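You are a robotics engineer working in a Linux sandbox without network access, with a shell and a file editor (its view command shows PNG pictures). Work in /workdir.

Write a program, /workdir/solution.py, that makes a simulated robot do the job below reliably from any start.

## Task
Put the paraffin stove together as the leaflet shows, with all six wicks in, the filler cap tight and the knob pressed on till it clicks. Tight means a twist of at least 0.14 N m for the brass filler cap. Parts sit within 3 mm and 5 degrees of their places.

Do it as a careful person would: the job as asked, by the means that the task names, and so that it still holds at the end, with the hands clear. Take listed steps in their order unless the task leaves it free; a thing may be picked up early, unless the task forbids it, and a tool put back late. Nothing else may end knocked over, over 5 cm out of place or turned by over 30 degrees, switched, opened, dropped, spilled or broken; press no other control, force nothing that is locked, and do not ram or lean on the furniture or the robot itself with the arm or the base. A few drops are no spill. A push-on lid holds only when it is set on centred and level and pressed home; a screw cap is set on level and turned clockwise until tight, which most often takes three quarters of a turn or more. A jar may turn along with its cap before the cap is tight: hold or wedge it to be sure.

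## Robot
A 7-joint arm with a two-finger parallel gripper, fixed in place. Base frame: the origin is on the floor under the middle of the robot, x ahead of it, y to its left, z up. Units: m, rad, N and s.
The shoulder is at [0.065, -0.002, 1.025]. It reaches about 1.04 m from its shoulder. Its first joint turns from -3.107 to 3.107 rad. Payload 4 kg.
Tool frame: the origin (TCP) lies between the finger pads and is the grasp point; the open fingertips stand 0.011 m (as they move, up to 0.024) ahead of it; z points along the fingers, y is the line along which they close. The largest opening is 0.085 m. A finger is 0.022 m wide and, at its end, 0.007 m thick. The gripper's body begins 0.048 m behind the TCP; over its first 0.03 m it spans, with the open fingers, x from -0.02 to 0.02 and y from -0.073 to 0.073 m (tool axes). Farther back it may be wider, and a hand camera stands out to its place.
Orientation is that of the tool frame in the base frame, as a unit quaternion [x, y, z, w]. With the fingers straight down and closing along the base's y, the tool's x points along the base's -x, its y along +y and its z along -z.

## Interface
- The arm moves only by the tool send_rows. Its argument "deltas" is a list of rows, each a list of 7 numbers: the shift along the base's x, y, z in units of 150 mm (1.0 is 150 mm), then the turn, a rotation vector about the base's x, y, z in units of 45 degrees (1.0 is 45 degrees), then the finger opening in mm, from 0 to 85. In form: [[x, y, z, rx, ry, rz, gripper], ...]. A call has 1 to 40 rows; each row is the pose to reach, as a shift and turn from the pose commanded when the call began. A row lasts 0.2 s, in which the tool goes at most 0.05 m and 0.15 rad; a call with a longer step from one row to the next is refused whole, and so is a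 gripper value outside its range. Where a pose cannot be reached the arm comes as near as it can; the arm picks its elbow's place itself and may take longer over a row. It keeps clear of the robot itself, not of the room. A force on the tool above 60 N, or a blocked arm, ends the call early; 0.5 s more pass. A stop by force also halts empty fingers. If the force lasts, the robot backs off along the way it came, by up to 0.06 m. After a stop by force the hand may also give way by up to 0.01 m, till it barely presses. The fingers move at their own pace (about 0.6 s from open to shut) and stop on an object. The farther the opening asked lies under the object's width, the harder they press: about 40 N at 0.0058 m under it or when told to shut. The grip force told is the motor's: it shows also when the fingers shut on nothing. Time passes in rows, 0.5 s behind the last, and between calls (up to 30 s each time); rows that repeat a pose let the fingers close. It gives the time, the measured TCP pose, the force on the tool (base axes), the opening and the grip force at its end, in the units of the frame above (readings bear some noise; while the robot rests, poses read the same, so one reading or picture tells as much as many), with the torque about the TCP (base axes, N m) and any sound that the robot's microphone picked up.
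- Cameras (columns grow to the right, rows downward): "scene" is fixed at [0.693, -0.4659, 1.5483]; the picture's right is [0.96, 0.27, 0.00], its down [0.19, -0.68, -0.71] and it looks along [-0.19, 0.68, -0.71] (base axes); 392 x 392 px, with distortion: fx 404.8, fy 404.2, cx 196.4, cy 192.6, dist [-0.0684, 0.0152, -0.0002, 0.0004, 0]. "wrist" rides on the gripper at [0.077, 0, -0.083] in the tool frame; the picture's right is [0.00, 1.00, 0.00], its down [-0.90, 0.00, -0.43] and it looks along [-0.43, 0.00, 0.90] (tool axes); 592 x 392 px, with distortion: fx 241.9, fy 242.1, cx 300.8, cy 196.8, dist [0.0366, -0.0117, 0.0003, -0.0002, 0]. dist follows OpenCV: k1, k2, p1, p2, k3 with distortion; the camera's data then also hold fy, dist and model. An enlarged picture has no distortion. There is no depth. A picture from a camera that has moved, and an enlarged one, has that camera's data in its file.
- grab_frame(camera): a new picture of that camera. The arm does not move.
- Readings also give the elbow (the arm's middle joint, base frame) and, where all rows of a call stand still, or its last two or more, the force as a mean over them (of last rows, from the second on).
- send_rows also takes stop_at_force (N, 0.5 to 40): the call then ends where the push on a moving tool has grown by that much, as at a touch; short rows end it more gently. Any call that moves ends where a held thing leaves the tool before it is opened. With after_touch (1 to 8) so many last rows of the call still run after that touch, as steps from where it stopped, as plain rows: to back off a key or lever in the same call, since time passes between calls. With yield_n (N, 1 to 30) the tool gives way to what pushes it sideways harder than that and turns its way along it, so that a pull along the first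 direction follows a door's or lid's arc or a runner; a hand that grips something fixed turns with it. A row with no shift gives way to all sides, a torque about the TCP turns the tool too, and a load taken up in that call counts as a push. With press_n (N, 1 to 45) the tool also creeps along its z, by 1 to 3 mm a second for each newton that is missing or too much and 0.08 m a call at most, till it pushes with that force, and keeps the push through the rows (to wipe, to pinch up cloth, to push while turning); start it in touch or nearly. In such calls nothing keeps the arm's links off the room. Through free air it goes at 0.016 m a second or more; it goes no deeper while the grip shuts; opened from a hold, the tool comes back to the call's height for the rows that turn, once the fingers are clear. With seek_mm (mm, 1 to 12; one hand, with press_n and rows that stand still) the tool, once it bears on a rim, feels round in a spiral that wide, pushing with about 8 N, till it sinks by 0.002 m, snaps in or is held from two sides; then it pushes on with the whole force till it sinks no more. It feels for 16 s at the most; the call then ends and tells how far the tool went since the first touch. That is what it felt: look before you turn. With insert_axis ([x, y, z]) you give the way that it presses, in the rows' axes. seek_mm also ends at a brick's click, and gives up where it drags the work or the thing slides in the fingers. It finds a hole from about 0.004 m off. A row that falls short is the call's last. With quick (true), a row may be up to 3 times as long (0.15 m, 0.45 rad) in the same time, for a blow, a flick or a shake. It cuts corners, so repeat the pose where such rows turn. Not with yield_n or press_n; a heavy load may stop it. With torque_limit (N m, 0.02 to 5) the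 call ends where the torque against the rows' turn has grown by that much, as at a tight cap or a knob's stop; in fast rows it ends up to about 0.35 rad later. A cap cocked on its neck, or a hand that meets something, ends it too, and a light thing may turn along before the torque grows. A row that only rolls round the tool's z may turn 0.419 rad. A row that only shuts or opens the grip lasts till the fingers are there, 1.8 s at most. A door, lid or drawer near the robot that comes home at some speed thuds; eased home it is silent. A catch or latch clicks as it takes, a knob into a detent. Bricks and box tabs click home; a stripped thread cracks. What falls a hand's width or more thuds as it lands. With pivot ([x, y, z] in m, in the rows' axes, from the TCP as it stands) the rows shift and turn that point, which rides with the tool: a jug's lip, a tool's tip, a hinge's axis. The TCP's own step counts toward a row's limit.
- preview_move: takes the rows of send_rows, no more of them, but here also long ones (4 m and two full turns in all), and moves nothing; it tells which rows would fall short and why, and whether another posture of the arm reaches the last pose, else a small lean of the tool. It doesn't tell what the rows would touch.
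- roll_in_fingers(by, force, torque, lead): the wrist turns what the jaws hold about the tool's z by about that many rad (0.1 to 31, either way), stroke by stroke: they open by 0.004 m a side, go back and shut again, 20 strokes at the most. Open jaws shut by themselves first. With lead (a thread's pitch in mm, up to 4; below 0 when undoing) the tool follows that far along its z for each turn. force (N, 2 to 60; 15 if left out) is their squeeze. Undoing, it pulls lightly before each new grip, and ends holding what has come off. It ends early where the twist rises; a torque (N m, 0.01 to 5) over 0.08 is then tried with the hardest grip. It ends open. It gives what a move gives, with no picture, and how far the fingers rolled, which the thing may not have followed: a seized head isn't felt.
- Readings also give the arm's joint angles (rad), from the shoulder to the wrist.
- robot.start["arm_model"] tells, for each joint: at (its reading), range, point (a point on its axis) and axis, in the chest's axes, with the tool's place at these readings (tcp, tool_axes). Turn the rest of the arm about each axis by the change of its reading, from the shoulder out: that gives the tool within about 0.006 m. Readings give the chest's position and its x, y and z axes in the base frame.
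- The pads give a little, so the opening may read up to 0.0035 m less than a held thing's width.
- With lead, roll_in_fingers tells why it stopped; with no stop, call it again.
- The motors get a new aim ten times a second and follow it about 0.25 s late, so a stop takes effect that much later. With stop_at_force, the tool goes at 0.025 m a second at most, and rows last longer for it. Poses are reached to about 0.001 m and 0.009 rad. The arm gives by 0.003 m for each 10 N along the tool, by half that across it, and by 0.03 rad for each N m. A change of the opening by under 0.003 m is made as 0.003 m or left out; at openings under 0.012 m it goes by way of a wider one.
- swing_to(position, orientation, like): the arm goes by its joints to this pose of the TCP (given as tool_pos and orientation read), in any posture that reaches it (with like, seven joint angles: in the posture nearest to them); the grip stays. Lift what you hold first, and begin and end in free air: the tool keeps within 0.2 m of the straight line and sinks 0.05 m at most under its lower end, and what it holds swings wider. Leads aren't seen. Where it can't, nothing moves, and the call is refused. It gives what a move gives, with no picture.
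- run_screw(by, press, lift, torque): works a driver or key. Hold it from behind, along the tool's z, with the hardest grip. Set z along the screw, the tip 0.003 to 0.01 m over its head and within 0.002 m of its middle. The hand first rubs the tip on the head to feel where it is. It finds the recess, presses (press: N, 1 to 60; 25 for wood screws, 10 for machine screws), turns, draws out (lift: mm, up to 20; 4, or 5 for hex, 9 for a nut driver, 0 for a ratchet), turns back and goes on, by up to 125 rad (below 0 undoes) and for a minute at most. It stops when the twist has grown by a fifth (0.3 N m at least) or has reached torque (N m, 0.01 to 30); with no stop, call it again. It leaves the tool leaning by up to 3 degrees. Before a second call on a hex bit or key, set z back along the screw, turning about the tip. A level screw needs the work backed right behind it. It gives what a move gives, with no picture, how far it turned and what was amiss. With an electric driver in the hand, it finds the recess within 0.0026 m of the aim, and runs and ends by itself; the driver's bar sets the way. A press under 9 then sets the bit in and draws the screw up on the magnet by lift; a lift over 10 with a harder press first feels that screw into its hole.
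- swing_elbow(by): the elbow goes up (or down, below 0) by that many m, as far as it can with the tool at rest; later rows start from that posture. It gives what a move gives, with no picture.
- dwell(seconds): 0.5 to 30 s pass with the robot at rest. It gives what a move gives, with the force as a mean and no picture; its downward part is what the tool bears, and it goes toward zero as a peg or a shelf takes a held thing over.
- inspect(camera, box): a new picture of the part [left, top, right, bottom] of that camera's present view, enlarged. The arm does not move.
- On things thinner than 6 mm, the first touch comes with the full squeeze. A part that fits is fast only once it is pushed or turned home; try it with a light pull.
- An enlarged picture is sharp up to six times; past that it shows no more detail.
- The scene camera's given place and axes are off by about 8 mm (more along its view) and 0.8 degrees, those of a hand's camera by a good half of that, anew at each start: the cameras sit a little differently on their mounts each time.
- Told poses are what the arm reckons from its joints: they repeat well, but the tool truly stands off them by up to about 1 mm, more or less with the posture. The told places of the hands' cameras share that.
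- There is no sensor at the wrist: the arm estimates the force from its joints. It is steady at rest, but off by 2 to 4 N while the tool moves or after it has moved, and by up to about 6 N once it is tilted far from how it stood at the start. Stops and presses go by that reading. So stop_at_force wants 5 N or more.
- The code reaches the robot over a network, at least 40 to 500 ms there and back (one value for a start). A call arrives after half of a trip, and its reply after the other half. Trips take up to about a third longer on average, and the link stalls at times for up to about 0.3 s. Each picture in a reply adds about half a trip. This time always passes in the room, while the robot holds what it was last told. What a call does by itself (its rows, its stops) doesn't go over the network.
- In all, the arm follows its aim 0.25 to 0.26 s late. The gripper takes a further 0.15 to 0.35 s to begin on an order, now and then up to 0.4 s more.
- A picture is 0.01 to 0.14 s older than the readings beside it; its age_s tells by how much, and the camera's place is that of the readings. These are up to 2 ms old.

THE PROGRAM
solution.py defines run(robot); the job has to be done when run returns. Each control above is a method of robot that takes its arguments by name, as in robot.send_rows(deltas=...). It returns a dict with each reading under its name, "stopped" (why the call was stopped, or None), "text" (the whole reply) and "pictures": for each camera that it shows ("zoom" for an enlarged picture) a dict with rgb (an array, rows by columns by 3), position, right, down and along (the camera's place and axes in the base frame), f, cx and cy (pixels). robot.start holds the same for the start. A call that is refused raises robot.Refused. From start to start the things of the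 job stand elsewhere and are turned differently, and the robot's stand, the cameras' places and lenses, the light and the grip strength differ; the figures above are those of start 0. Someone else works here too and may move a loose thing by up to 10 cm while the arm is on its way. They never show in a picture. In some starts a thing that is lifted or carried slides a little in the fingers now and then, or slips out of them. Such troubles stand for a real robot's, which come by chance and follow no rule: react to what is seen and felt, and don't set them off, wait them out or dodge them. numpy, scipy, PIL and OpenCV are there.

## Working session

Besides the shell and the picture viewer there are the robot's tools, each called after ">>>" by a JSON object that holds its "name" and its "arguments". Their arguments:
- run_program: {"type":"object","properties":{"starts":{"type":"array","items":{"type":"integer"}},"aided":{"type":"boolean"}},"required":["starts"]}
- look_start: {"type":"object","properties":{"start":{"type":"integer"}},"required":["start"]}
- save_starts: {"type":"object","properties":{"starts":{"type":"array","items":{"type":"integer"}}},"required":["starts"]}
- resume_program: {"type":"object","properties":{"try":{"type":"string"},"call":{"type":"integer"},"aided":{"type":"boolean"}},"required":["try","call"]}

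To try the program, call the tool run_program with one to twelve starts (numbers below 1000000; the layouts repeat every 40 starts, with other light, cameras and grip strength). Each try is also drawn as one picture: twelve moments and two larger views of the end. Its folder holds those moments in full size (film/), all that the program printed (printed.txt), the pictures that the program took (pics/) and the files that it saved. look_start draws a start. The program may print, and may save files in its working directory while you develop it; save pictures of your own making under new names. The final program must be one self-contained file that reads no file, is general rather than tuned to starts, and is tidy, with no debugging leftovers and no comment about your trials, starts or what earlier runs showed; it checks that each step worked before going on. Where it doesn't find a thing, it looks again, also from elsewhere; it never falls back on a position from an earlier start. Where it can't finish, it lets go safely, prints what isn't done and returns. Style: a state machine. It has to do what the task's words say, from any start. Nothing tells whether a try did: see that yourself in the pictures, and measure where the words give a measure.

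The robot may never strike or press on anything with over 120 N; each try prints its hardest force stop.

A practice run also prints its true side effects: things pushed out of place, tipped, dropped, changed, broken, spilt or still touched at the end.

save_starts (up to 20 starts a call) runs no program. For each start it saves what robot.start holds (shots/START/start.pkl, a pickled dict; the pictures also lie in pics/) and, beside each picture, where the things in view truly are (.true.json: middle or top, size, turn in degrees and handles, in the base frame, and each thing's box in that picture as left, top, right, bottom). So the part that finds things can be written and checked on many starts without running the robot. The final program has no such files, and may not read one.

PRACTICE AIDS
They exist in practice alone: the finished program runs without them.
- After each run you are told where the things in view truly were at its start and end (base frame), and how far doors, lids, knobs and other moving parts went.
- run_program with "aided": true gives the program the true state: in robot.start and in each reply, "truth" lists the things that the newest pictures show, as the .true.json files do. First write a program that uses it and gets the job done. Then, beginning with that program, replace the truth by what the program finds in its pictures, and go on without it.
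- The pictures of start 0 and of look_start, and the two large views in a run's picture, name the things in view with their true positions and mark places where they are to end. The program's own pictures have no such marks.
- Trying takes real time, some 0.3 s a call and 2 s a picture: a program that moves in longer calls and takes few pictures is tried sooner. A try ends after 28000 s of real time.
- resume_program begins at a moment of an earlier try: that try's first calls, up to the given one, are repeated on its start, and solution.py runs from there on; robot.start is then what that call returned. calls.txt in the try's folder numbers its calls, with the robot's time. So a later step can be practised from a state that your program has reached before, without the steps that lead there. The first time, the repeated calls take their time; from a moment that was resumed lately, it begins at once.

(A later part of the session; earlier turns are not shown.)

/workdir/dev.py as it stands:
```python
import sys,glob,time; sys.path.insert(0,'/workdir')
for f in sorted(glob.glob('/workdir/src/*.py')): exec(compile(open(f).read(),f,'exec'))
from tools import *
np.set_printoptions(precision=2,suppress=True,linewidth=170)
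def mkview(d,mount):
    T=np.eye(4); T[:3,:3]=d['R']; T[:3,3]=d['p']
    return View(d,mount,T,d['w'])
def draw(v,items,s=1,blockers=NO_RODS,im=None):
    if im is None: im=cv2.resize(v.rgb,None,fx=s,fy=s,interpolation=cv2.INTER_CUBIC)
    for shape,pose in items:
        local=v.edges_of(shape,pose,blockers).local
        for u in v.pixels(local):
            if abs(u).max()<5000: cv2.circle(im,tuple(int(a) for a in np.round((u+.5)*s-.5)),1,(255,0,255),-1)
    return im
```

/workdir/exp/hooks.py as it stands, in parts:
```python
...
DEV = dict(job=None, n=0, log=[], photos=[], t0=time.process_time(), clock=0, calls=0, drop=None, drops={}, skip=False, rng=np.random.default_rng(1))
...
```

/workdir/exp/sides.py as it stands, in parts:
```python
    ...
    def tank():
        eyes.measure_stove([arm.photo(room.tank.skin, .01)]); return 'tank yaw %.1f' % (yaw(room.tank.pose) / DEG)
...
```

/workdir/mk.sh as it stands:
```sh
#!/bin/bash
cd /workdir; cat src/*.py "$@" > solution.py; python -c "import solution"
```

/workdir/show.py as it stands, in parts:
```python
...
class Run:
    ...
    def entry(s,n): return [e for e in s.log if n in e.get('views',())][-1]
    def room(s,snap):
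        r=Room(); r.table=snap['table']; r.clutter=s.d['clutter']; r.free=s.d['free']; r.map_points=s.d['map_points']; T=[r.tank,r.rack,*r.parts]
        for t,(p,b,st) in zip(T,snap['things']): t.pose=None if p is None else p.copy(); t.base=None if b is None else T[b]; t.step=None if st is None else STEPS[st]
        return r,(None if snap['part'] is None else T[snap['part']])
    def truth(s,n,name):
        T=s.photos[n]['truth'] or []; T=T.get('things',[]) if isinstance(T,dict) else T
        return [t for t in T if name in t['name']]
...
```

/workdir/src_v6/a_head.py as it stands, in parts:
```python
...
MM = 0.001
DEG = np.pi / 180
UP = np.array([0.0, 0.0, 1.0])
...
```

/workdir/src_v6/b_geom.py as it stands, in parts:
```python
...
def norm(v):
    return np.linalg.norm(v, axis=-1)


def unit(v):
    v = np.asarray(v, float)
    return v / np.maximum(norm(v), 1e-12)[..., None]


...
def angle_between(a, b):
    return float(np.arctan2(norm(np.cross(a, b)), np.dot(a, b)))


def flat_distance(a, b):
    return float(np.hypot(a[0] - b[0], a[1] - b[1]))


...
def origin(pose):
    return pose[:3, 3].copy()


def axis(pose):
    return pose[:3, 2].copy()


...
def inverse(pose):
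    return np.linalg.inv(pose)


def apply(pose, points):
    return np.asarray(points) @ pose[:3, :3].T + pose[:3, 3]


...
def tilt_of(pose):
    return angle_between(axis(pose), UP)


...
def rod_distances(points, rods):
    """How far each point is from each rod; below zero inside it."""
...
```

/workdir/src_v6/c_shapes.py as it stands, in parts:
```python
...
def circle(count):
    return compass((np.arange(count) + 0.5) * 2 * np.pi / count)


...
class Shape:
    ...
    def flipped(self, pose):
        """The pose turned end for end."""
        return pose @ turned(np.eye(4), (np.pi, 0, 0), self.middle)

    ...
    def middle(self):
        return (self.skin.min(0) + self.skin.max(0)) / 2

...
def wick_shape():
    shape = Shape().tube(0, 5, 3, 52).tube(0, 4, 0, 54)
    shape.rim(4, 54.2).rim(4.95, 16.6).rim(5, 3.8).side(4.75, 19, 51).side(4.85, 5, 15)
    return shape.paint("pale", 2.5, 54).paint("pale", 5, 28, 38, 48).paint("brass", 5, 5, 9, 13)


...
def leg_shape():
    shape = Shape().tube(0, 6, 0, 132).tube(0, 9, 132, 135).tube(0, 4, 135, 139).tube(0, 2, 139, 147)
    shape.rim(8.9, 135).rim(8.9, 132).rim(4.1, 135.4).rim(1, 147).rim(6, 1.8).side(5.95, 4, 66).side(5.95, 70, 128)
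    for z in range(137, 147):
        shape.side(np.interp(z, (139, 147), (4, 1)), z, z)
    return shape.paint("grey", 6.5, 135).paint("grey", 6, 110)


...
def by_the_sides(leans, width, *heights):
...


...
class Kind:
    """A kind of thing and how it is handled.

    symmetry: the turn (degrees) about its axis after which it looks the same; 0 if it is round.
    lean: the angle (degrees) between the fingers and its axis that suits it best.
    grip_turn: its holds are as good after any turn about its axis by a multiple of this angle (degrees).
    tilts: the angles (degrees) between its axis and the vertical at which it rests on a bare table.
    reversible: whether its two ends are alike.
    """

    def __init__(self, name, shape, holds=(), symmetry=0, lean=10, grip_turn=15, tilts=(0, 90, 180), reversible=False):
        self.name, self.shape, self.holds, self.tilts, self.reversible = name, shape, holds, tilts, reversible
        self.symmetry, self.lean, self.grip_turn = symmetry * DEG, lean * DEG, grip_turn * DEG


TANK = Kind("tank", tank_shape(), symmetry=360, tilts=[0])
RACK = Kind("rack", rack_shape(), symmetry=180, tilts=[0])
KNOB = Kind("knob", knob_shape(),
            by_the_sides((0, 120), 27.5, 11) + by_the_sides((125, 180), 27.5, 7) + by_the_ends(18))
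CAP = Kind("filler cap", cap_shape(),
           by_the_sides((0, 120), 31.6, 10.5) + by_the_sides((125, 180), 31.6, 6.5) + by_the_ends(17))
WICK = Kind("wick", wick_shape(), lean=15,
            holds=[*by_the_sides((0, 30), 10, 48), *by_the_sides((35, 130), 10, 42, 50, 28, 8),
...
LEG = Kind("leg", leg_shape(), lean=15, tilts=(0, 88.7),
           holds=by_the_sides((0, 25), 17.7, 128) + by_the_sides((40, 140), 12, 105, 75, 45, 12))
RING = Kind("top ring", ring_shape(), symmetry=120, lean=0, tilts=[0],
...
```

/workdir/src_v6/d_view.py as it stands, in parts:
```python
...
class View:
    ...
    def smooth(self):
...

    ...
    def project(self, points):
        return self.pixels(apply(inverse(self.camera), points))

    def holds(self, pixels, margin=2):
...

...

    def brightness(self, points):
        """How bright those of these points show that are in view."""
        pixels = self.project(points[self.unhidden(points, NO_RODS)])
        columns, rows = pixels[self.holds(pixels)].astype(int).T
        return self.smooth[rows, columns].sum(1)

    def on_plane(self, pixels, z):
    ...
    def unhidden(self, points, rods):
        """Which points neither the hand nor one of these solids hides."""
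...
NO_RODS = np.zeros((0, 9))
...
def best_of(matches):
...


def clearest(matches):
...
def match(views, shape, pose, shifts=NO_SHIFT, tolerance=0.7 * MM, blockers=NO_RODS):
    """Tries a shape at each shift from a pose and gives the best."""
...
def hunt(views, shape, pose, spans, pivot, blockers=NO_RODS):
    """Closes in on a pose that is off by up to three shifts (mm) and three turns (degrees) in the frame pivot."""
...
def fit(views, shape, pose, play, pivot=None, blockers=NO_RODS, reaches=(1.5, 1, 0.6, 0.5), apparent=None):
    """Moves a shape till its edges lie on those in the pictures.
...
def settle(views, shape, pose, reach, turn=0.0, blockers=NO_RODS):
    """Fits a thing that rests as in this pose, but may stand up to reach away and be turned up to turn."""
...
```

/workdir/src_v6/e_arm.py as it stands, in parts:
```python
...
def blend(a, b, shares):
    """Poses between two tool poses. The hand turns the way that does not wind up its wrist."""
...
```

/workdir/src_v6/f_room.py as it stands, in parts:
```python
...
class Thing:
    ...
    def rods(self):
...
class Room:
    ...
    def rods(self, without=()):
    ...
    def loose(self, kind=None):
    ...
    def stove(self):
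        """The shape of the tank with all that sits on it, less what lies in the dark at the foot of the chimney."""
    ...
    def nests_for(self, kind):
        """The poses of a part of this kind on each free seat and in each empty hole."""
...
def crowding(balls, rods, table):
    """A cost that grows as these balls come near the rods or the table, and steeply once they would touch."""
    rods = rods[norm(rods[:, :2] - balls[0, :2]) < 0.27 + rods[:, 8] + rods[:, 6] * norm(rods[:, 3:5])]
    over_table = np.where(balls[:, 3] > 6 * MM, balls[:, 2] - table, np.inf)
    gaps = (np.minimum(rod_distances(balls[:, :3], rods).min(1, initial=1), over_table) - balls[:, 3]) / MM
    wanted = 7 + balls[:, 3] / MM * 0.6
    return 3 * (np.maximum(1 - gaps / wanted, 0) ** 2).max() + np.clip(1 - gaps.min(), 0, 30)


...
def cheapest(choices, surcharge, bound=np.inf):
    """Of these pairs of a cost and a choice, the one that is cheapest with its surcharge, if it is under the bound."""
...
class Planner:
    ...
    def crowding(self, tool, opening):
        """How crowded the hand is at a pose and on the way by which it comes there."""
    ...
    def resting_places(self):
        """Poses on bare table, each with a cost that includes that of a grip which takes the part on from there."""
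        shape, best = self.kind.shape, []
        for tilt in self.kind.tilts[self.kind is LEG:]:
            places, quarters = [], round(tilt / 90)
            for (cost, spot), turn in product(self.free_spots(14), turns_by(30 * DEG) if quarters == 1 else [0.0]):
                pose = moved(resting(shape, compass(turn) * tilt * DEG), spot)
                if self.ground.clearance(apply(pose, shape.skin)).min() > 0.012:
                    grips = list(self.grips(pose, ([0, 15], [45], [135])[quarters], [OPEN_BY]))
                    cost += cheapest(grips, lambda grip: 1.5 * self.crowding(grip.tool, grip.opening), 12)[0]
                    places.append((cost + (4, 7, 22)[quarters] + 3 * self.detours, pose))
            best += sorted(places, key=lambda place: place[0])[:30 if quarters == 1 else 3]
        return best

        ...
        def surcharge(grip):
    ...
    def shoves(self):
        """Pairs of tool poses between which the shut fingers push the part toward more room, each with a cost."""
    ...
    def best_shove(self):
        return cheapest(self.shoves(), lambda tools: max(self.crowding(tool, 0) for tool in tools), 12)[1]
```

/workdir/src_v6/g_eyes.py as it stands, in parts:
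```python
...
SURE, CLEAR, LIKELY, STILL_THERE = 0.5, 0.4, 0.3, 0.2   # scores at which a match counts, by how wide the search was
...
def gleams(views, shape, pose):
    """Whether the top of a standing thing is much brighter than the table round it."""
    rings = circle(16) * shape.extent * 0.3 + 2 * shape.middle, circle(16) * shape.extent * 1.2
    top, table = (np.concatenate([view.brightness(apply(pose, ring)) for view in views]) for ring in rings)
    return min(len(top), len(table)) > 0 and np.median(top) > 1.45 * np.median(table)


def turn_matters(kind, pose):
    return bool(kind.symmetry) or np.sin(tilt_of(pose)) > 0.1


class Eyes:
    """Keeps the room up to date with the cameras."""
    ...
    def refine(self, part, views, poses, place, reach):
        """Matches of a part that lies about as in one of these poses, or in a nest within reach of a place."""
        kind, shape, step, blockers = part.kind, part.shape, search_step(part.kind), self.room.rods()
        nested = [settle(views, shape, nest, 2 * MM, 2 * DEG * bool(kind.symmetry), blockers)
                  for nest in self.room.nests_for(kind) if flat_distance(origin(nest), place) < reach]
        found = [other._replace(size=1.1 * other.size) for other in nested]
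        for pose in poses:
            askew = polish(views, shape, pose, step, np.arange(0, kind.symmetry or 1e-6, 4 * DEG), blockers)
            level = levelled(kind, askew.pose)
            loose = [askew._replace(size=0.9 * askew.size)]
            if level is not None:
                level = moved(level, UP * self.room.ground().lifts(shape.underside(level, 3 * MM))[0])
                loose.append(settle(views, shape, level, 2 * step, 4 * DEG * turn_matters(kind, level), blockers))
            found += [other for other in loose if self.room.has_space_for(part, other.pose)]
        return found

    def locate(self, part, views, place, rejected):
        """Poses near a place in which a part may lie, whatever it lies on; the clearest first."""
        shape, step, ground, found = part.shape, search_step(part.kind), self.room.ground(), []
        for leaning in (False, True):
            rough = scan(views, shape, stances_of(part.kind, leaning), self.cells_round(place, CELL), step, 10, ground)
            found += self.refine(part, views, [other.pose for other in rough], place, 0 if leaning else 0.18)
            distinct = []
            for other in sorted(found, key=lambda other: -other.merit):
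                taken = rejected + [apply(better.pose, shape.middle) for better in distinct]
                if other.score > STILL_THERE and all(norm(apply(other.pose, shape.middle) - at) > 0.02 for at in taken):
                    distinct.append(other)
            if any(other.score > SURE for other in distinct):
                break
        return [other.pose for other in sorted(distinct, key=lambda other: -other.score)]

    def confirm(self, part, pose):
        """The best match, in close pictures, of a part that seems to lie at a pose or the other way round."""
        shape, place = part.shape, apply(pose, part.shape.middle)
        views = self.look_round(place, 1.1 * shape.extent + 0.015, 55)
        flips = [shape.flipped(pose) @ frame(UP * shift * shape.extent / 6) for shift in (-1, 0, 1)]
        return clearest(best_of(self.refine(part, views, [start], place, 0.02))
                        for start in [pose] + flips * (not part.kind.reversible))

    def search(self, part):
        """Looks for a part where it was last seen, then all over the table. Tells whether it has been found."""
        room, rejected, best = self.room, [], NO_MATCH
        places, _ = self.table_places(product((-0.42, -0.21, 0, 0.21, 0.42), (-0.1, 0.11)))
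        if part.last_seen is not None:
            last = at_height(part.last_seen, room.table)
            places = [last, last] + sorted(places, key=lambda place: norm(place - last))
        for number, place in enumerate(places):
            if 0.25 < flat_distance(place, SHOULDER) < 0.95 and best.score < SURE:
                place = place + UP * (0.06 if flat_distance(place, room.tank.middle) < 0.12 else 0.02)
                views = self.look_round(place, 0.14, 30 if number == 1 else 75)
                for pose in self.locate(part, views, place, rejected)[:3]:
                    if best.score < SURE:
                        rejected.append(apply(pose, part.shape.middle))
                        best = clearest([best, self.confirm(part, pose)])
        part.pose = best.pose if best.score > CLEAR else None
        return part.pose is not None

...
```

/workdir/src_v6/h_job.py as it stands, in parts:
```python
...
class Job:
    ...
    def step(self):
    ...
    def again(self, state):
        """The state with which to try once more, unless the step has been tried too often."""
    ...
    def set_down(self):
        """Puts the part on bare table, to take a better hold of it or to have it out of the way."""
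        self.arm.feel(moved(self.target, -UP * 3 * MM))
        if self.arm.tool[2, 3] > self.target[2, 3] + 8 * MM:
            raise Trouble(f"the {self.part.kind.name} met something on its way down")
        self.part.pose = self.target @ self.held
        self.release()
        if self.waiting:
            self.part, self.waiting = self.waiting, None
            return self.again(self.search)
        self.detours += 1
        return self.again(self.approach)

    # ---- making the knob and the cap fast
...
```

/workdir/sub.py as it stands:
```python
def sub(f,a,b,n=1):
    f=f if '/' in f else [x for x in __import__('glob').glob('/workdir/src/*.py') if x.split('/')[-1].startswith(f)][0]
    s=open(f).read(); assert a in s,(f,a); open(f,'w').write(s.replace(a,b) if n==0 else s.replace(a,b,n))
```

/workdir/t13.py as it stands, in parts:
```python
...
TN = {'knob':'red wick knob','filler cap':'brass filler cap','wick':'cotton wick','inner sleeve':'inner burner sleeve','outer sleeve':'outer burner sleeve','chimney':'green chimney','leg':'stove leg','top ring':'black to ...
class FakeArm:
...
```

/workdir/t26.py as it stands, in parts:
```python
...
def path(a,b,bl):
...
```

View /workdir/tmp/show.png

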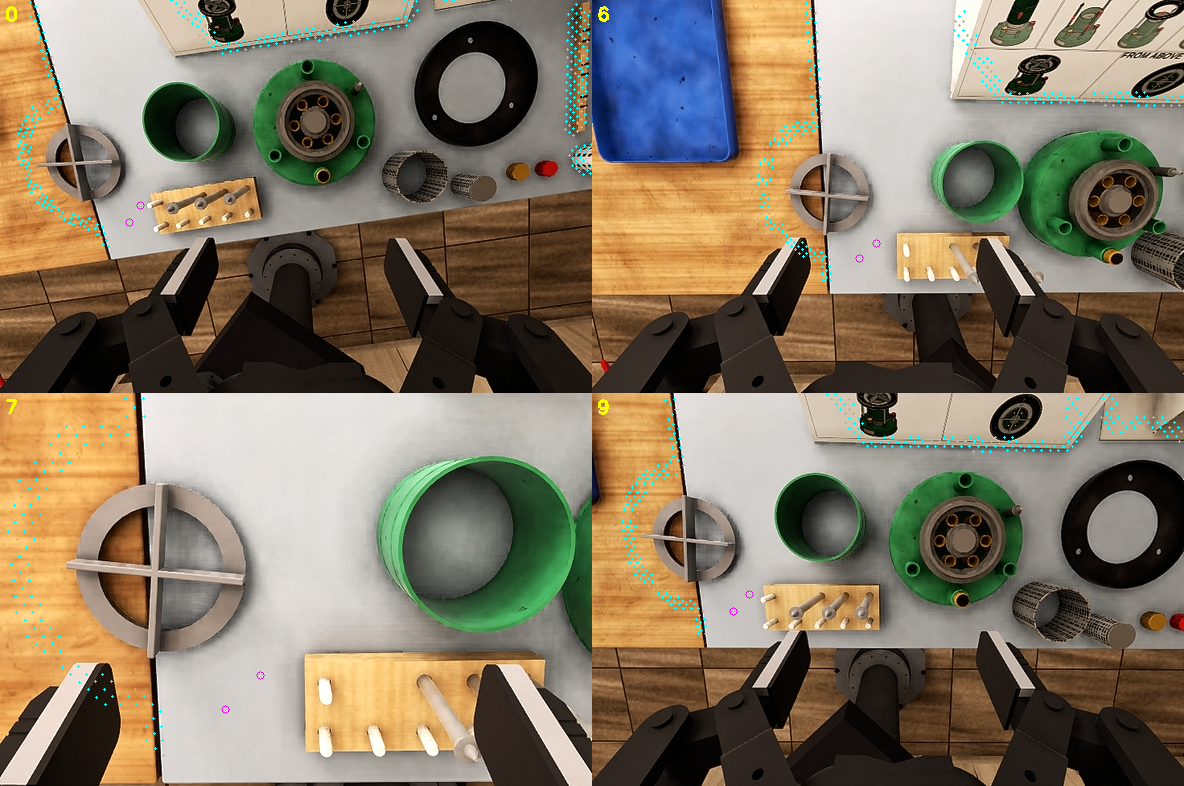

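```bash
cd /workdir; cat > tmp/e1.py <<'E'
import sys; sys.path.insert(0,'/workdir')
from sub import sub
# thresholds per kind
sub('c_','''    reversible: whether its two ends are alike.
    """

    def __init__(self, name, shape, holds=(), symmetry=0, lean=10, grip_turn=15, tilts=(0, 90, 180), reversible=False):
        self.name, self.shape, self.holds, self.tilts, self.reversible = name, shape, holds, tilts, reversible
        self.symmetry, self.lean, self.grip_turn = symmetry * DEG, lean * DEG, grip_turn * DEG
''','''    reversible: whether its two ends are alike.
    sure: the score at which a match of it ends a search.
    """

    def __init__(self, name, shape, holds=(), symmetry=0, lean=10, grip_turn=15, tilts=(0, 90, 180), reversible=False,
                 sure=0.58):
        self.name, self.shape, self.holds, self.tilts, self.reversible = name, shape, holds, tilts, reversible
        self.symmetry, self.lean, self.grip_turn, self.sure = symmetry * DEG, lean * DEG, grip_turn * DEG, sure
''')
sub('c_','WICK = Kind("wick", wick_shape(), lean=15,','WICK = Kind("wick", wick_shape(), lean=15, sure=0.45,')
sub('c_','by_the_sides((40, 140), 12, 105, 75, 45, 12))','by_the_sides((55, 140), 12, 75, 105, 45, 12))')
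sub('f_','([0, 15], [45], [135])[quarters]','([0, 15], [45, 55], [135])[quarters]')
sub('g_','if any(other.score > SURE for other in distinct):','if any(other.score > part.kind.sure for other in distinct):')
sub('g_','''< 0.95 and best.score < SURE:''','''< 0.95 and best.score < part.kind.sure:''')
sub('g_','''                    if best.score < SURE:''','''                    if best.score < part.kind.sure:''')
sub('g_','part.pose = best.pose if best.score > CLEAR else None','part.pose = best.pose if best.score > part.kind.sure - 0.04 else None')
# leaning in a nest
sub('g_','''        nested = [settle(views, shape, nest, 2 * MM, 2 * DEG * bool(kind.symmetry), blockers)
                  for nest in self.room.nests_for(kind) if flat_distance(origin(nest), place) < reach]
        found = [other._replace(size=1.1 * other.size) for other in nested]
''','''        found = []
        for nest in self.room.nests_for(kind):
            if flat_distance(origin(nest), place) < reach:
                upright = settle(views, shape, nest, 2 * MM, 2 * DEG * bool(kind.symmetry), blockers)
                leaning = hunt(views, shape, nest, (1.5, 1.5, 0, 9, 9, 0), nest, blockers).pose
                found += [upright._replace(size=1.1 * upright.size),
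                          fit(views, shape, leaning, (1, 1, 0.2, 2, 2, 0), blockers=blockers)]
''')
# which end is which
sub('g_','''def turn_matters(''','''def notches(views, shape, pose):
    """How plainly a lying knob or cap shows the row of dark notches that runs round it near its closed end."""
    shares = [0]
    for view in views:
        out = circle(240)
        out = out[out @ unit(apply(inverse(pose), origin(view.camera))) > 0.6] * shape.rods[0, 8]
        rows = np.array([view.tones(apply(pose, out + UP * z * MM)) for z in np.arange(6, 14.1, 0.5)])
        shares += list((rows[-7:] < 0.6 * np.median(rows, 0)).mean(1)) if len(out) else []
    return max(shares)


def turn_matters(''')
sub('g_','''        return clearest(best_of(self.refine(part, views, [start], place, 0.02))
                        for start in [pose] + flips * (not part.kind.reversible))
''','''        found = [best_of(self.refine(part, views, [start], place, 0.02))
                 for start in [pose] + flips * (not part.kind.reversible)]
        best = clearest(found)
        if part.kind in (KNOB, CAP) and best.score > LIKELY and np.sin(tilt_of(best.pose)) > 0.7:
            ways = best.pose, shape.flipped(best.pose)
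            return best._replace(pose=max(ways, key=lambda way: notches(views, shape, way)))
        return best
''')
sub('d_','''    def brightness(self, points):
        """How bright those of these points show that are in view."""
        pixels = self.project(points[self.unhidden(points, NO_RODS)])
        columns, rows = pixels[self.holds(pixels)].astype(int).T
        return self.smooth[rows, columns].sum(1)
''','''    def tones(self, points):
        """How bright the picture is at these points."""
        columns, rows = np.clip(self.project(points), 0, self.size - 1).astype(int).T
        return self.smooth[rows, columns].sum(1)

    def shown(self, points):
        """Those of these points that are in view."""
        return points[self.holds(self.project(points)) & self.unhidden(points, NO_RODS)]
''')
sub('g_','''    top, table = (np.concatenate([view.brightness(apply(pose, ring)) for view in views]) for ring in rings)''',
'''    top, table = (np.concatenate([view.tones(view.shown(apply(pose, ring))) for view in views]) for ring in rings)''')
# shoves
sub('f_','''    over_table = np.where(balls[:, 3] > 6 * MM, balls[:, 2] - table, np.inf)
    gaps = (np.minimum(rod_distances(balls[:, :3], rods).min(1, initial=1), over_table) - balls[:, 3]) / MM
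    wanted = 7 + balls[:, 3] / MM * 0.6
    return 3 * (np.maximum(1 - gaps / wanted, 0) ** 2).max() + np.clip(1 - gaps.min(), 0, 30)
''','''    radii = balls[:, 3] / MM
    to_rods = rod_distances(balls[:, :3], rods).min(1, initial=1) / MM - radii
    to_table = np.where(radii > 6, (balls[:, 2] - table) / MM - radii, np.inf)
    nearness = np.maximum(1 - np.minimum(to_rods, to_table) / (7 + 0.6 * radii), 0).max()
    return 3 * nearness ** 2 + np.clip(max((np.maximum(radii / 4, 1) - to_rods).max(), 1 - to_table.min()), 0, 30)
''')
sub('f_','''        return cheapest(self.shoves(), lambda tools: max(self.crowding(tool, 0) for tool in tools), 12)[1]''',
'''        def surcharge(tools):
            cost = max(self.crowding(tool, 0) for tool in blend(*tools, np.linspace(0, 1, 5)))
            return cost if cost < 7 else np.inf

        return cheapest(self.shoves(), surcharge, 12)[1]''')
# after a set-down look again; prefer parts in the rack
sub('h_','''        if self.waiting:
            self.part, self.waiting = self.waiting, None
            return self.again(self.search)
        self.detours += 1
        return self.again(self.approach)
''','''        self.detours += not self.waiting
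        self.part, self.waiting = self.waiting or self.part, None
        return self.again(self.search)
''')
E
python tmp/e1.py; cat t29.py; cat t28.py
```

```text
"""replays the planner at each approach that follows a located part: run:view,..."""
from show import *
def txt(t): return 'rel %.0f pitch %.0f roll %.0f' % (wrap(heading_of(t)-azimuth_of(origin(t)))/DEG, pitch_of(t)/DEG, np.arcsin(t[2,1])/DEG)
def cases(args):
    for a in args:
        run,ns=a.split(':'); R=Run(run)
        for n in ns.split(','):
            i=[k for k,e in enumerate(R.log) if int(n) in e.get('views',())][-1]
            for e in R.log[i:]:
                if e['what']=='approach': yield run[-2:]+':'+n,R,e; break
def chain(room,part,step,verbose=True):
    out=[]; t0=time.time()
    for d in range(5):
        P=Planner(room,part,step,[],d); c,g=P.best_grip()
        if g is None:
            out.append('NONE')
            t=P.best_shove(); out.append('shove %s %s'%(txt(t[0]),(origin(t[1])-origin(t[0]))*1e3) if t else 'NO SHOVE')
            if verbose and not t:
                G=list(P.grips(part.pose)); rows=sorted([(P.crowding(g.tool,g.opening)+min(c,99),c,k) for k,(c,g) in enumerate(G)])
                out.append('%d grips'%len(G)); out+=['\n      %s %s %s'%(np.round(r[:2],1),G[r[2]][1].family,txt(G[r[2]][1].tool)) for r in rows[:2]]
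            break
        sc,s=P.best_setting(g.held,g.width); part.pose=s.tool@g.held
        out.append('[%d h%d c%.0f%s>%s]'%(g.family[0],g.family[1],P.crowding(g.tool,g.opening),'n'*(g.opening<g.width+.01),'SEAT%.0f'%sc if s.on_seat else 't%.0f'%(tilt_of(part.pose)/DEG)))
        if s.on_seat: break
    return ' '.join(out)+' %.0fs'%(time.time()-t0)
if __name__=='__main__':
  for name,R,e in cases(sys.argv[1:]):
    room,part=R.room(e['snap']); step=STEPS[e['snap']['done']]
    print(name,part.kind.name,'d %.2f tilt %.0f'%(flat_distance(part.middle,SHOULDER),tilt_of(part.pose)/DEG),chain(room,part,step))
"""shows each located part of a run: middle view with overlay"""
from show import *
ims=[]
for a in sys.argv[1:]:
    run,ns=a.split(':'); R=Run(run)
    for n in ns.split(','):
        e=R.entry(int(n)); sh,p,b=R.result(int(n)); vs=e['views']; v=R.view(vs[1] if len(vs)>1 else vs[0])
        im=draw(v,[(sh,p)],blockers=b); cv2.putText(im,run[-2:]+':'+n,(5,25),0,.8,(255,255,0),2); ims.append(im)
mosaic(ims,3,'/workdir/tmp/show.png',.75)
```

```bash
cd /workdir; cat > tmp/e2.py <<'E'
import sys; sys.path.insert(0,'/workdir')
from sub import sub
sub('h_','''        known = [part for part in room.loose(self.step.kind) if part.pose is not None]
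        if not known:
            self.part = room.loose(self.step.kind)[0]
            return self.search
        self.part = min(known, key=lambda part: flat_distance(part.middle, room.tank.middle))
        return self.approach
''','''        self.part = self.easiest_part()
        return self.search if self.part.pose is None else self.approach

    def easiest_part(self):
        """The part for this step that is nearest the stove. Those that lie flat are kept for the last, near seats."""
        def effort(part):
            if part.pose is None:
                return np.inf
            return flat_distance(part.middle, self.room.tank.middle) + (part.middle[2] < self.room.table + 0.012)

        return min(self.room.loose(self.step.kind), key=effort)
''')
sub('h_','''        """Takes up the next step with the part of its kind that is easiest to get at."""''','''        """Takes up the next step."""''')
sub('h_','''            part.base = room.tank
        return self.approach
''','''            part.base = room.tank
        self.part = part if self.waiting else self.easiest_part()
        return self.approach
''')
E
python tmp/e2.py; cat > t51.py <<'E'
"""replays confirm"""
from t13 import *
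for a in sys.argv[1:]:
    run,ns=a.split(':'); R=Run(run)
    for n in ns.split(','):
        e=R.entry(int(n)); room,part=R.room(e['snap']); views=[R.view(k) for k in e['views']]
        ey=Eyes(FakeArm(R,e),room); ey.look_round=lambda *a:views; t0=time.time()
        if e['what']=='confirm':
            r=ey.confirm(part,e['args'][0]); old=e['result'][2]
            print(run[-2:],n,part.kind.name,'%.2f (was %.2f) tilt %.0f turned by %.0f'%(r.score,e['result'][0],tilt_of(r.pose)/DEG,angle_between(axis(old),axis(r.pose))/DEG),'notch %.2f / %.2f'%(notches(views,part.shape,r.pose),notches(views,part.shape,part.shape.flipped(r.pose))),'%.0fs'%(time.time()-t0))
        else:
            r=ey.locate(part,views,e['args'][0],[]); T=[t for k in e['views'] for t in R.truth(k,TN[part.kind.name])]
            print(run[-2:],n,part.kind.name,[('%.2f'%match(views,part.shape,p,blockers=room.rods()).score,'t%.0f'%(tilt_of(p)/DEG),'e%.0f'%min([norm(t['centre']-apply(p,part.shape.middle))*1e3 for t in T],default=-1)) for p in r[:4]],'%.0fs'%(time.time()-t0))
E
python t51.py 026_start17:86,109,539,507,290 026_start18:62,89,96,103 026_start19:26; python t29.py 026_start17:520,855,862,204,268 026_start18:1422,1453,1476,89,96 026_start19:407,418,538 026_start16:796,206
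```

```text
17 86 knob 0.81 (was 0.81) tilt 90 turned by 0 notch 0.55 / 0.00 2s
17 109 filler cap 0.73 (was 0.73) tilt 90 turned by 180 notch 0.29 / 0.00 2s
17 539 leg [('0.52', 't7', 'e1'), ('0.40', 't89', 'e100'), ('0.35', 't88', 'e81'), ('0.30', 't89', 'e95')] 28s
17 507 leg [('0.60', 't6', 'e1'), ('0.39', 't89', 'e90'), ('0.33', 't89', 'e101'), ('0.28', 't93', 'e76')] 11s
17 290 wick [('0.38', 't0', 'e0'), ('0.32', 't3', 'e29'), ('0.28', 't52', 'e24'), ('0.27', 't75', 'e24')] 30s
18 62 knob 0.71 (was 0.71) tilt 84 turned by 0 notch 0.52 / 0.00 2s
18 89 filler cap 0.75 (was 0.75) tilt 90 turned by 0 notch 0.38 / 0.00 2s
18 96 filler cap 0.75 (was 0.75) tilt 90 turned by 0 notch 0.34 / 0.00 2s
18 103 filler cap 0.60 (was 0.60) tilt 83 turned by 180 notch 0.28 / 0.00 2s
19 26 knob 0.75 (was 0.75) tilt 90 turned by 180 notch 0.51 / 0.00 2s
17:520 leg d 0.63 tilt 89 [85 h1 c0>t89] [55 h2 c0>SEAT6] 5s
17:855 leg d 0.55 tilt 89 NONE shove rel -17 pitch 2 roll -15 [19.83  2.61  0.  ] 1s
17:862 leg d 0.57 tilt 88 [75 h2 c1n>t89] [55 h1 c0>SEAT1] 3s
17:204 wick d 0.52 tilt 90 NONE shove rel 50 pitch 2 roll -15 [-19.83  -2.61   0.  ] 4s
17:268 wick d 0.43 tilt 90 [90 h4 c0>t90] [45 h1 c0>SEAT2] 9s
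18:1422 leg d 0.68 tilt 89 [105 h1 c0>t89] [55 h2 c1>SEAT11] 5s
18:1453 leg d 0.63 tilt 89 [85 h1 c0>t89] [55 h1 c0>SEAT1] 3s
18:1476 leg d 0.55 tilt 89 [75 h2 c0>t89] [55 h1 c0>SEAT1] 3s
18:89 filler cap d 0.53 tilt 90 NONE shove rel 41 pitch 14 roll -6 [ 36.96 -15.31   0.  ] 1s
18:96 filler cap d 0.56 tilt 90 NONE shove rel -91 pitch -14 roll -6 [-36.96 -15.31   0.  ] 1s
19:407 leg d 0.68 tilt 89 [110 h1 c0>t89] [55 h2 c0>SEAT11] 5s
19:418 leg d 0.56 tilt 89 [55 h3 c0>t89] [55 h2 c0>SEAT11] 10s
19:538 leg d 0.65 tilt 89 [55 h2 c0n>SEAT2] 6s
16:796 leg d 0.39 tilt 89 [55 h1 c0>SEAT2] 2s
16:206 wick d 0.46 tilt 90 NONE shove rel 127 pitch -15 roll 2 [ 2.61 19.83  0.  ] 1s
```

```bash
cd /workdir; python - <<'E'
import sys; sys.path.insert(0,'/workdir')
from sub import sub
sub('c_','LEG = Kind("leg", leg_shape(), lean=15, tilts=(0, 88.7),','LEG = Kind("leg", leg_shape(), lean=15, tilts=(0, 88.7), sure=0.55,')
E
cat > exp/drops2.py <<'E'

DEV['drops'] = {0: 1, 1: 1, 9: 1, 11: 1, 12: 1, 14: 1}; DEV['skip'] = True; DEV['seed'] = 5
E
./mk.sh exp/hooks.py exp/drops2.py
```

```text
(no output)
```

>>> {"name": "run_program", "arguments": {"starts": [42,45,47,51,53,58], "aided": true}}

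```text
start 42: the program ran to its end; ended at 3245 s after 1158 calls; force stops 0; side effects: none; picture: runs/027_start42/film.png
truly, at the start (base frame, m): stove tank middle [0.583, 0.428, 0.79], turned -45.0 degrees; cotton wick middle [0.224, 0.607, 0.772], turned -46.0 degrees; cotton wick middle [0.253, 0.577, 0.772], turned -46.0 degrees; cotton wick middle [0.283, 0.547, 0.772], turned -46.0 degrees; cotton wick middle [0.312, 0.517, 0.772], turned -46.0 degrees; cotton wick middle [0.341, 0.487, 0.772], turned -46.0 degrees; cotton wick middle [0.256, 0.638, 0.772], turned -46.0 degrees; stove leg middle [0.314, 0.578, 0.818], turned -46.0 degrees; stove leg middle [0.344, 0.548, 0.818], turned -46.0 degrees; stove leg middle [0.373, 0.518, 0.818], turned -46.0 degrees; inner burner sleeve middle [0.671, 0.146, 0.77], turned -22.0 degrees; outer burner sleeve middle [0.619, 0.231, 0.775], turned -45.0 degrees; green chimney middle [0.499, 0.613, 0.787], turned -47.0 degrees; black top ring middle [0.842, 0.205, 0.748], turned -52.0 degrees; pan support middle [0.45, 0.807, 0.755], turned -159.0 degrees; brass filler cap middle [0.713, 0.083, 0.748], turned 53.0 degrees
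truly, at the end (base frame, m): stove tank middle [0.583, 0.427, 0.79], turned -45.0 degrees; cotton wick middle [0.551, 0.419, 0.822], turned -90.0 degrees; cotton wick middle [0.56, 0.45, 0.822], turned -76.0 degrees; cotton wick middle [0.606, 0.404, 0.822], turned -90.0 degrees; cotton wick middle [0.592, 0.458, 0.822], turned -90.0 degrees; cotton wick middle [0.615, 0.435, 0.822], turned -60.0 degrees; cotton wick middle [0.574, 0.395, 0.822], turned -75.0 degrees; stove leg middle [0.504, 0.448, 0.868], turned -48.0 degrees; stove leg middle [0.641, 0.484, 0.868], turned -76.0 degrees; stove leg middle [0.604, 0.348, 0.868], turned 127.0 degrees; inner burner sleeve middle [0.583, 0.427, 0.855], turned 26.0 degrees; outer burner sleeve middle [0.584, 0.427, 0.86], turned 31.0 degrees; green chimney middle [0.583, 0.427, 0.872], turned -63.0 degrees; black top ring middle [0.583, 0.425, 0.938], turned 74.0 degrees; pan support middle [0.584, 0.425, 0.941], turned -135.0 degrees; brass filler cap middle [0.523, 0.368, 0.837], turned -173.0 degrees

start 45: the program ran to its end; ended at 2791 s after 1073 calls; force stops 0; side effects: none; picture: runs/027_start45/film.png
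truly, at the start (base frame, m): stove tank middle [0.442, 0.357, 0.79], turned -45.0 degrees; cotton wick middle [0.09, 0.521, 0.772], turned -45.0 degrees; cotton wick middle [0.119, 0.492, 0.772], turned -45.0 degrees; cotton wick middle [0.149, 0.462, 0.772], turned -45.0 degrees; cotton wick middle [0.179, 0.432, 0.772], turned -45.0 degrees; cotton wick middle [0.209, 0.403, 0.772], turned -45.0 degrees; cotton wick middle [0.121, 0.553, 0.772], turned -45.0 degrees; stove leg middle [0.18, 0.493, 0.818], turned -45.0 degrees; stove leg middle [0.21, 0.464, 0.818], turned -45.0 degrees; stove leg middle [0.24, 0.434, 0.818], turned -45.0 degrees; inner burner sleeve middle [0.546, 0.065, 0.77], turned -83.0 degrees; outer burner sleeve middle [0.467, 0.145, 0.775], turned -47.0 degrees; green chimney middle [0.326, 0.512, 0.787], turned -40.0 degrees; black top ring middle [0.672, 0.163, 0.748], turned -45.0 degrees; pan support middle [0.245, 0.67, 0.755], turned -144.0 degrees; brass filler cap middle [0.615, -0.055, 0.748], turned 55.0 degrees
truly, at the end (base frame, m): stove tank middle [0.442, 0.357, 0.79], turned -46.0 degrees; cotton wick middle [0.41, 0.349, 0.822], turned -105.0 degrees; cotton wick middle [0.45, 0.388, 0.822], turned -30.0 degrees; stove leg middle [0.363, 0.378, 0.868], turned -121.0 degrees; stove leg middle [0.462, 0.277, 0.868], turned 60.0 degrees; stove leg middle [0.428, 0.467, 0.748], turned 90.0 degrees; inner burner sleeve middle [0.442, 0.357, 0.855], turned -54.0 degrees; outer burner sleeve middle [0.443, 0.357, 0.86], turned -19.0 degrees; green chimney middle [0.442, 0.356, 0.872], turned -56.0 degrees; black top ring middle [0.672, 0.163, 0.748], turned -45.0 degrees; pan support middle [0.245, 0.67, 0.755], turned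 -144.0 degrees; brass filler cap middle [0.382, 0.298, 0.837], turned -118.0 degrees; red wick knob middle [0.523, 0.334, 0.837], turned -158.0 degrees; leaflet middle [0.625, 0.54, 0.873], turned -45.0 degrees; hanging bar middle [0.806, 0.028, 0.747], turned 45.0 degrees; white bulb guard middle [0.706, -0.1, 0.774], turned -45.0 degrees

start 47: the program ran to its end; ended at 2198 s after 899 calls; force stops 0; side effects: ps leg2 was dropped, not set down; ps leg0 was dropped, not set down; ps ring was dropped, not set down; picture: runs/027_start47/film.png
truly, at the start (base frame, m): stove tank middle [0.583, 0.286, 0.79], turned -45.0 degrees; cotton wick middle [0.257, 0.416, 0.772], turned -49.0 degrees; cotton wick middle [0.284, 0.384, 0.772], turned -49.0 degrees; cotton wick middle [0.311, 0.352, 0.772], turned -49.0 degrees; cotton wick middle [0.339, 0.32, 0.772], turned -49.0 degrees; cotton wick middle [0.366, 0.288, 0.772], turned -49.0 degrees; cotton wick middle [0.29, 0.445, 0.772], turned -49.0 degrees; stove leg middle [0.345, 0.381, 0.818], turned -49.0 degrees; stove leg middle [0.372, 0.349, 0.818], turned -49.0 degrees; stove leg middle [0.399, 0.317, 0.818], turned -49.0 degrees; inner burner sleeve middle [0.683, 0.027, 0.77], turned 45.0 degrees; outer burner sleeve middle [0.619, 0.089, 0.775], turned -45.0 degrees; green chimney middle [0.505, 0.47, 0.787], turned -45.0 degrees; black top ring middle [0.845, 0.075, 0.748], turned -43.0 degrees; pan support middle [0.433, 0.617, 0.755], turned 39.0 degrees; brass filler cap middle [0.643, -0.03, 0.748], turned 14.0 degrees
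truly, at the end (base frame, m): stove tank middle [0.583, 0.287, 0.79], turned -46.0 degrees; cotton wick middle [0.55, 0.279, 0.822], turned -119.0 degrees; cotton wick middle [0.592, 0.319, 0.822], turned -76.0 degrees; cotton wick middle [0.615, 0.295, 0.822], turned -75.0 degrees; cotton wick middle [0.573, 0.256, 0.822], turned -92.0 degrees; stove leg middle [0.603, 0.207, 0.868], turned -153.0 degrees; stove leg middle [0.642, 0.344, 0.868], turned -91.0 degrees; stove leg middle [0.504, 0.31, 0.868], turned -133.0 degrees; inner burner sleeve middle [0.583, 0.288, 0.855], turned 84.0 degrees; outer burner sleeve middle [0.582, 0.288, 0.86], turned -15.0 degrees; green chimney middle [0.582, 0.288, 0.872], turned -62.0 degrees; black top ring middle [0.582, 0.287, 0.938], turned 74.0 degrees; pan support middle [0.582, 0.288, 0.941], turned 44.0 degrees; brass filler cap middle [0.522, 0.229, 0.837], turned -139.0 degrees; red wick knob middle [0.663, 0.264, 0.837], turned -132.0 degrees; leaflet middle [0.767, 0.47, 0.873], turned -45.0 degrees

start 51: the program ran to its end; ended at 2141 s after 1015 calls; force stops 0; side effects: none; picture: runs/027_start51/film.png
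truly, at the start (base frame, m): stove tank middle [0.561, 0.338, 0.79], turned -45.0 degrees; cotton wick middle [0.176, 0.49, 0.772], turned -48.0 degrees; cotton wick middle [0.204, 0.459, 0.772], turned -48.0 degrees; cotton wick middle [0.232, 0.428, 0.772], turned -48.0 degrees; cotton wick middle [0.259, 0.396, 0.772], turned -48.0 degrees; cotton wick middle [0.287, 0.365, 0.772], turned -48.0 degrees; cotton wick middle [0.209, 0.52, 0.772], turned -48.0 degrees; stove leg middle [0.265, 0.457, 0.818], turned -48.0 degrees; stove leg middle [0.292, 0.425, 0.818], turned -48.0 degrees; stove leg middle [0.32, 0.394, 0.818], turned -48.0 degrees; inner burner sleeve middle [0.624, 0.042, 0.77], turned -49.0 degrees; outer burner sleeve middle [0.584, 0.125, 0.775], turned -45.0 degrees; green chimney middle [0.451, 0.496, 0.787], turned -39.0 degrees; black top ring middle [0.795, 0.113, 0.748], turned -42.0 degrees; pan support middle [0.303, 0.704, 0.755], turned 43.0 degrees; brass filler cap middle [0.726, -0.03, 0.748], turned 42.0 degrees
truly, at the end (base frame, m): stove tank middle [0.561, 0.337, 0.79], turned -46.0 degrees; cotton wick middle [0.529, 0.329, 0.822], turned -92.0 degrees; cotton wick middle [0.538, 0.361, 0.822], turned -61.0 degrees; cotton wick middle [0.584, 0.313, 0.822], turned -77.0 degrees; cotton wick middle [0.57, 0.368, 0.822], turned -76.0 degrees; cotton wick middle [0.593, 0.344, 0.822], turned -76.0 degrees; cotton wick middle [0.552, 0.305, 0.822], turned -76.0 degrees; stove leg middle [0.581, 0.257, 0.868], turned 72.0 degrees; stove leg middle [0.621, 0.393, 0.868], turned -92.0 degrees; stove leg middle [0.482, 0.36, 0.868], turned 149.0 degrees; inner burner sleeve middle [0.562, 0.336, 0.855], turned -6.0 degrees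; outer burner sleeve middle [0.562, 0.337, 0.86], turned -48.0 degrees; green chimney middle [0.562, 0.337, 0.872], turned -53.0 degrees; black top ring middle [0.562, 0.336, 0.938], turned -46.0 degrees; pan support middle [0.562, 0.335, 0.941], turned 44.0 degrees; brass filler cap middle [0.5, 0.279, 0.837], turned -152.0 degrees

start 53: the program ran to its end; ended at 1574 s after 717 calls; force stops 0; side effects: none; picture: runs/027_start53/film.png
truly, at the start (base frame, m): stove tank middle [0.513, 0.286, 0.79], turned -45.0 degrees; cotton wick middle [0.186, 0.449, 0.772], turned -60.0 degrees; cotton wick middle [0.207, 0.412, 0.772], turned -60.0 degrees; cotton wick middle [0.228, 0.376, 0.772], turned -60.0 degrees; cotton wick middle [0.249, 0.339, 0.772], turned -60.0 degrees; cotton wick middle [0.27, 0.303, 0.772], turned -60.0 degrees; cotton wick middle [0.224, 0.471, 0.772], turned -60.0 degrees; stove leg middle [0.266, 0.398, 0.818], turned -60.0 degrees; stove leg middle [0.287, 0.361, 0.818], turned -60.0 degrees; stove leg middle [0.308, 0.325, 0.818], turned -60.0 degrees; inner burner sleeve middle [0.592, 0.002, 0.77], turned -148.0 degrees; outer burner sleeve middle [0.549, 0.089, 0.775], turned -45.0 degrees; green chimney middle [0.381, 0.473, 0.787], turned -35.0 degrees; black top ring middle [0.749, 0.063, 0.748], turned -49.0 degrees; pan support middle [0.27, 0.608, 0.755], turned -127.0 degrees; brass filler cap middle [0.656, -0.052, 0.748], turned -48.0 degrees
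truly, at the end (base frame, m): stove tank middle [0.513, 0.286, 0.79], turned -48.0 degrees; cotton wick middle [0.481, 0.279, 0.822], turned -109.0 degrees; cotton wick middle [0.49, 0.31, 0.822], turned -63.0 degrees; cotton wick middle [0.535, 0.261, 0.822], turned -48.0 degrees; cotton wick middle [0.523, 0.316, 0.822], turned -49.0 degrees; cotton wick middle [0.545, 0.293, 0.822], turned -34.0 degrees; cotton wick middle [0.502, 0.255, 0.822], turned -109.0 degrees; stove leg middle [0.435, 0.311, 0.868], turned -173.0 degrees; stove leg middle [0.574, 0.34, 0.868], turned -123.0 degrees; stove leg middle [0.53, 0.205, 0.868], turned 68.0 degrees; inner burner sleeve middle [0.514, 0.286, 0.855], turned -121.0 degrees; outer burner sleeve middle [0.513, 0.286, 0.86], turned -73.0 degrees; green chimney middle [0.513, 0.286, 0.872], turned -53.0 degrees; black top ring middle [0.513, 0.286, 0.938], turned -49.0 degrees; pan support middle [0.513, 0.286, 0.941], turned -139.0 degrees; brass filler cap middle [0.45, 0.23, 0.837], turned -152.0 degrees

start 58: the program ran to its end; ended at 1149 s after 581 calls; force stops 0; side effects: none; picture: runs/027_start58/film.png
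truly, at the start (base frame, m): stove tank middle [0.565, 0.344, 0.79], turned -47.0 degrees; cotton wick middle [0.223, 0.457, 0.772], turned -45.0 degrees; cotton wick middle [0.252, 0.428, 0.772], turned -45.0 degrees; cotton wick middle [0.282, 0.398, 0.772], turned -45.0 degrees; cotton wick middle [0.312, 0.368, 0.772], turned -45.0 degrees; cotton wick middle [0.342, 0.339, 0.772], turned -45.0 degrees; cotton wick middle [0.254, 0.489, 0.772], turned -45.0 degrees; stove leg middle [0.313, 0.429, 0.818], turned -45.0 degrees; stove leg middle [0.343, 0.4, 0.818], turned -45.0 degrees; stove leg middle [0.373, 0.37, 0.818], turned -45.0 degrees; inner burner sleeve middle [0.755, -0.073, 0.77], turned -52.0 degrees; outer burner sleeve middle [0.576, 0.113, 0.775], turned -42.0 degrees; green chimney middle [0.412, 0.501, 0.787], turned 129.0 degrees; black top ring middle [0.773, 0.144, 0.748], turned -47.0 degrees; pan support middle [0.296, 0.662, 0.755], turned -12.0 degrees; brass filler cap middle [0.66, 0.023, 0.748], turned -173.0 degrees
truly, at the end (base frame, m): stove tank middle [0.565, 0.342, 0.79], turned -48.0 degrees; cotton wick middle [0.532, 0.335, 0.822], turned -93.0 degrees; cotton wick middle [0.597, 0.349, 0.822], turned -78.0 degrees; stove leg middle [0.582, 0.262, 0.868], turned 11.0 degrees; stove leg middle [0.626, 0.396, 0.868], turned -78.0 degrees; stove leg middle [0.666, 0.389, 0.748], turned 33.0 degrees; inner burner sleeve middle [0.564, 0.342, 0.855], turned -24.0 degrees; outer burner sleeve middle [0.565, 0.341, 0.86], turned -3.0 degrees; green chimney middle [0.565, 0.342, 0.872], turned 110.0 degrees; black top ring middle [0.773, 0.144, 0.748], turned -47.0 degrees; pan support middle [0.296, 0.662, 0.755],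 turned -12.0 degrees; brass filler cap middle [0.502, 0.286, 0.837], turned 166.0 degrees; red wick knob middle [0.645, 0.316, 0.837], turned -10.0 degrees; leaflet middle [0.708, 0.523, 0.873], turned -45.0 degrees; wick block middle [0.298, 0.412, 0.752], turned -45.0 degrees; hanging bar middle [0.912, -0.007, 0.747], turned 45.0 degrees
```

```bash
cd /workdir; python st.py 027 400 | grep -v -E '^(wick|inner sleeve|chimney|pan support) @[0-9]+:$'
```

```text
===== 027_start42
knob @34: DROP L25[0.70 z12 t81] aside L35[0.68 z14 t90]
filler cap @139: DROP L58[0.78 z16 t85] aside L68[0.79 z16 t90]
outer sleeve @394: DROP L163[0.70 z-0 t0]
leg @471: DROP L194[0.36 z6 t89] L197[0.37 z6 t89] L200[0.36 z6 t89] L206[0.34 z6 t89] L209[0.52 z6 t89] L212[0.38 z6 t89] L218[0.39 z6 t89] L221[0.42 z6 t89] l l l l L242[0.39 z6 t89] L245[0.33 z6 t89] L248[0.34 z6 t89] L254[0.41 z6 t89] l L260[0.45 z30 t98] l l l l l l l l l L302[0.33 z37 t89] L305[0.33 z11 t83] L308[0.39 z12 t83] l l l l l l
leg @917: DROP L352[0.61 z79 t83] aside L362[0.73 z6 t89] aside L373[0.65 z6 t89]
leg @1048:
top ring @1072: DROP L408[0.60 z99 t71]
 @1157: <The stove complete.>
===== 027_start45
knob @35: DROP L25[0.77 z13 t88] shove L32[0.80 z14 t88] shove L39[0.71 z14 t90] aside L49[0.77 z13 t84]
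filler cap @182: DROP L69[0.85 z17 t180] aside L79[0.72 z16 t90]
outer sleeve @454: DROP L180[0.75 z-0 t0]
leg @533: DROP L213[0.36 z6 t89] L216[0.38 z6 t89] L219[0.32 z93 t66] L225[0.35 z6 t89] L228[0.43 z6 t89] L231[0.34 z56 t45] L237[0.38 z6 t89] L240[0.39 z6 t89] L243[0.33 z73 t51] L249[0.32 z58 t34] l l L261[0.32 z6 t89] l l L273[0.38 z6 t89] L276[0.35 z36 t89] l l L288[0.31 z159 t171] l L297[0.41 z21 t89] L300[0.41 z21 t89] l L309[0.37 z12 t92] l L315[0.35 z43 t101] L321[0.39 z37 t89] L324[0.35 z
leg @935: DROP L360[0.65 z6 t89]
leg @997: aside L386[0.61 z6 t89]
 @1072: <The stove complete.>
===== 027_start47
knob @37: DROP L25[0.66 z14 t90] aside L35[0.79 z14 t92]
filler cap @144: DROP L55[0.60 z16 t96] aside L65[0.79 z16 t90] aside L92[0.74 z-0 t0]
outer sleeve @472: SLIP L189[0.77 z-0 t0] DROP L198[0.69 z-0 t0]
leg @578: DROP L228[0.37 z6 t89] l l L240[0.64 z6 t89]
leg @670: DROP L260[0.69 z6 t89]
leg @729:
top ring @753: DROP L290[0.74 z30 t17] SLIP L299[0.79 z0 t0]
pan support @845: SLIP L319[0.83 z0 t0]
 @898: <The stove complete.>
===== 027_start51
knob @34: DROP L26[0.80 z2 t0] aside L49[0.78 z0 t0] aside SLIP L84[0.84 z14 t88] aside L94[0.68 z15 t94] SLIP L104[0.83 z0 t0]
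filler cap @302: DROP L124[0.82 z17 t180] aside L134[0.81 z17 t180] aside L144[0.80 z16 t90]
outer sleeve @595: DROP L241[0.75 z0 t0]
leg @669: DROP L270[0.61 z6 t88]
leg @723: DROP L289[0.68 z5 t62] aside L312[0.67 z6 t89] aside L322[0.63 z6 t89]
leg @908:
top ring @931: DROP L379[0.77 z29 t16]
 @1014: <The stove complete.>
===== 027_start53
knob @35: DROP L26[0.77 z0 t0]
filler cap @102: DROP L46[0.83 z17 t180] aside L56[0.82 z16 t90]
wick @246: <wick not seen on its seat> L105[0.62 z55 t0]
outer sleeve @378: DROP L155[0.75 z44 t90]
leg @468: DROP L194[0.61 z6 t89]
leg @528: DROP L214[0.66 z0 t0]
leg @580: aside L234[0.68 z6 t89]
top ring @635: DROP L256[0.78 z194 t5]
 @716: <The stove complete.>
===== 027_start58
knob @36: DROP L25[0.74 z4 t0]
filler cap @101: DROP L45[0.75 z56 t0]
outer sleeve @321: DROP L136[0.72 z-0 t0] <outer sleeve not where it was> L144[0.73 z-0 t0]
leg @421: DROP L174[0.57 z6 t89]
leg @482: DROP L194[0.69 z6 t89] <lies where hand cannot get at it> SKIP
leg @516: aside L204[0.70 z6 t89]
 @580: <The stove complete.>
```

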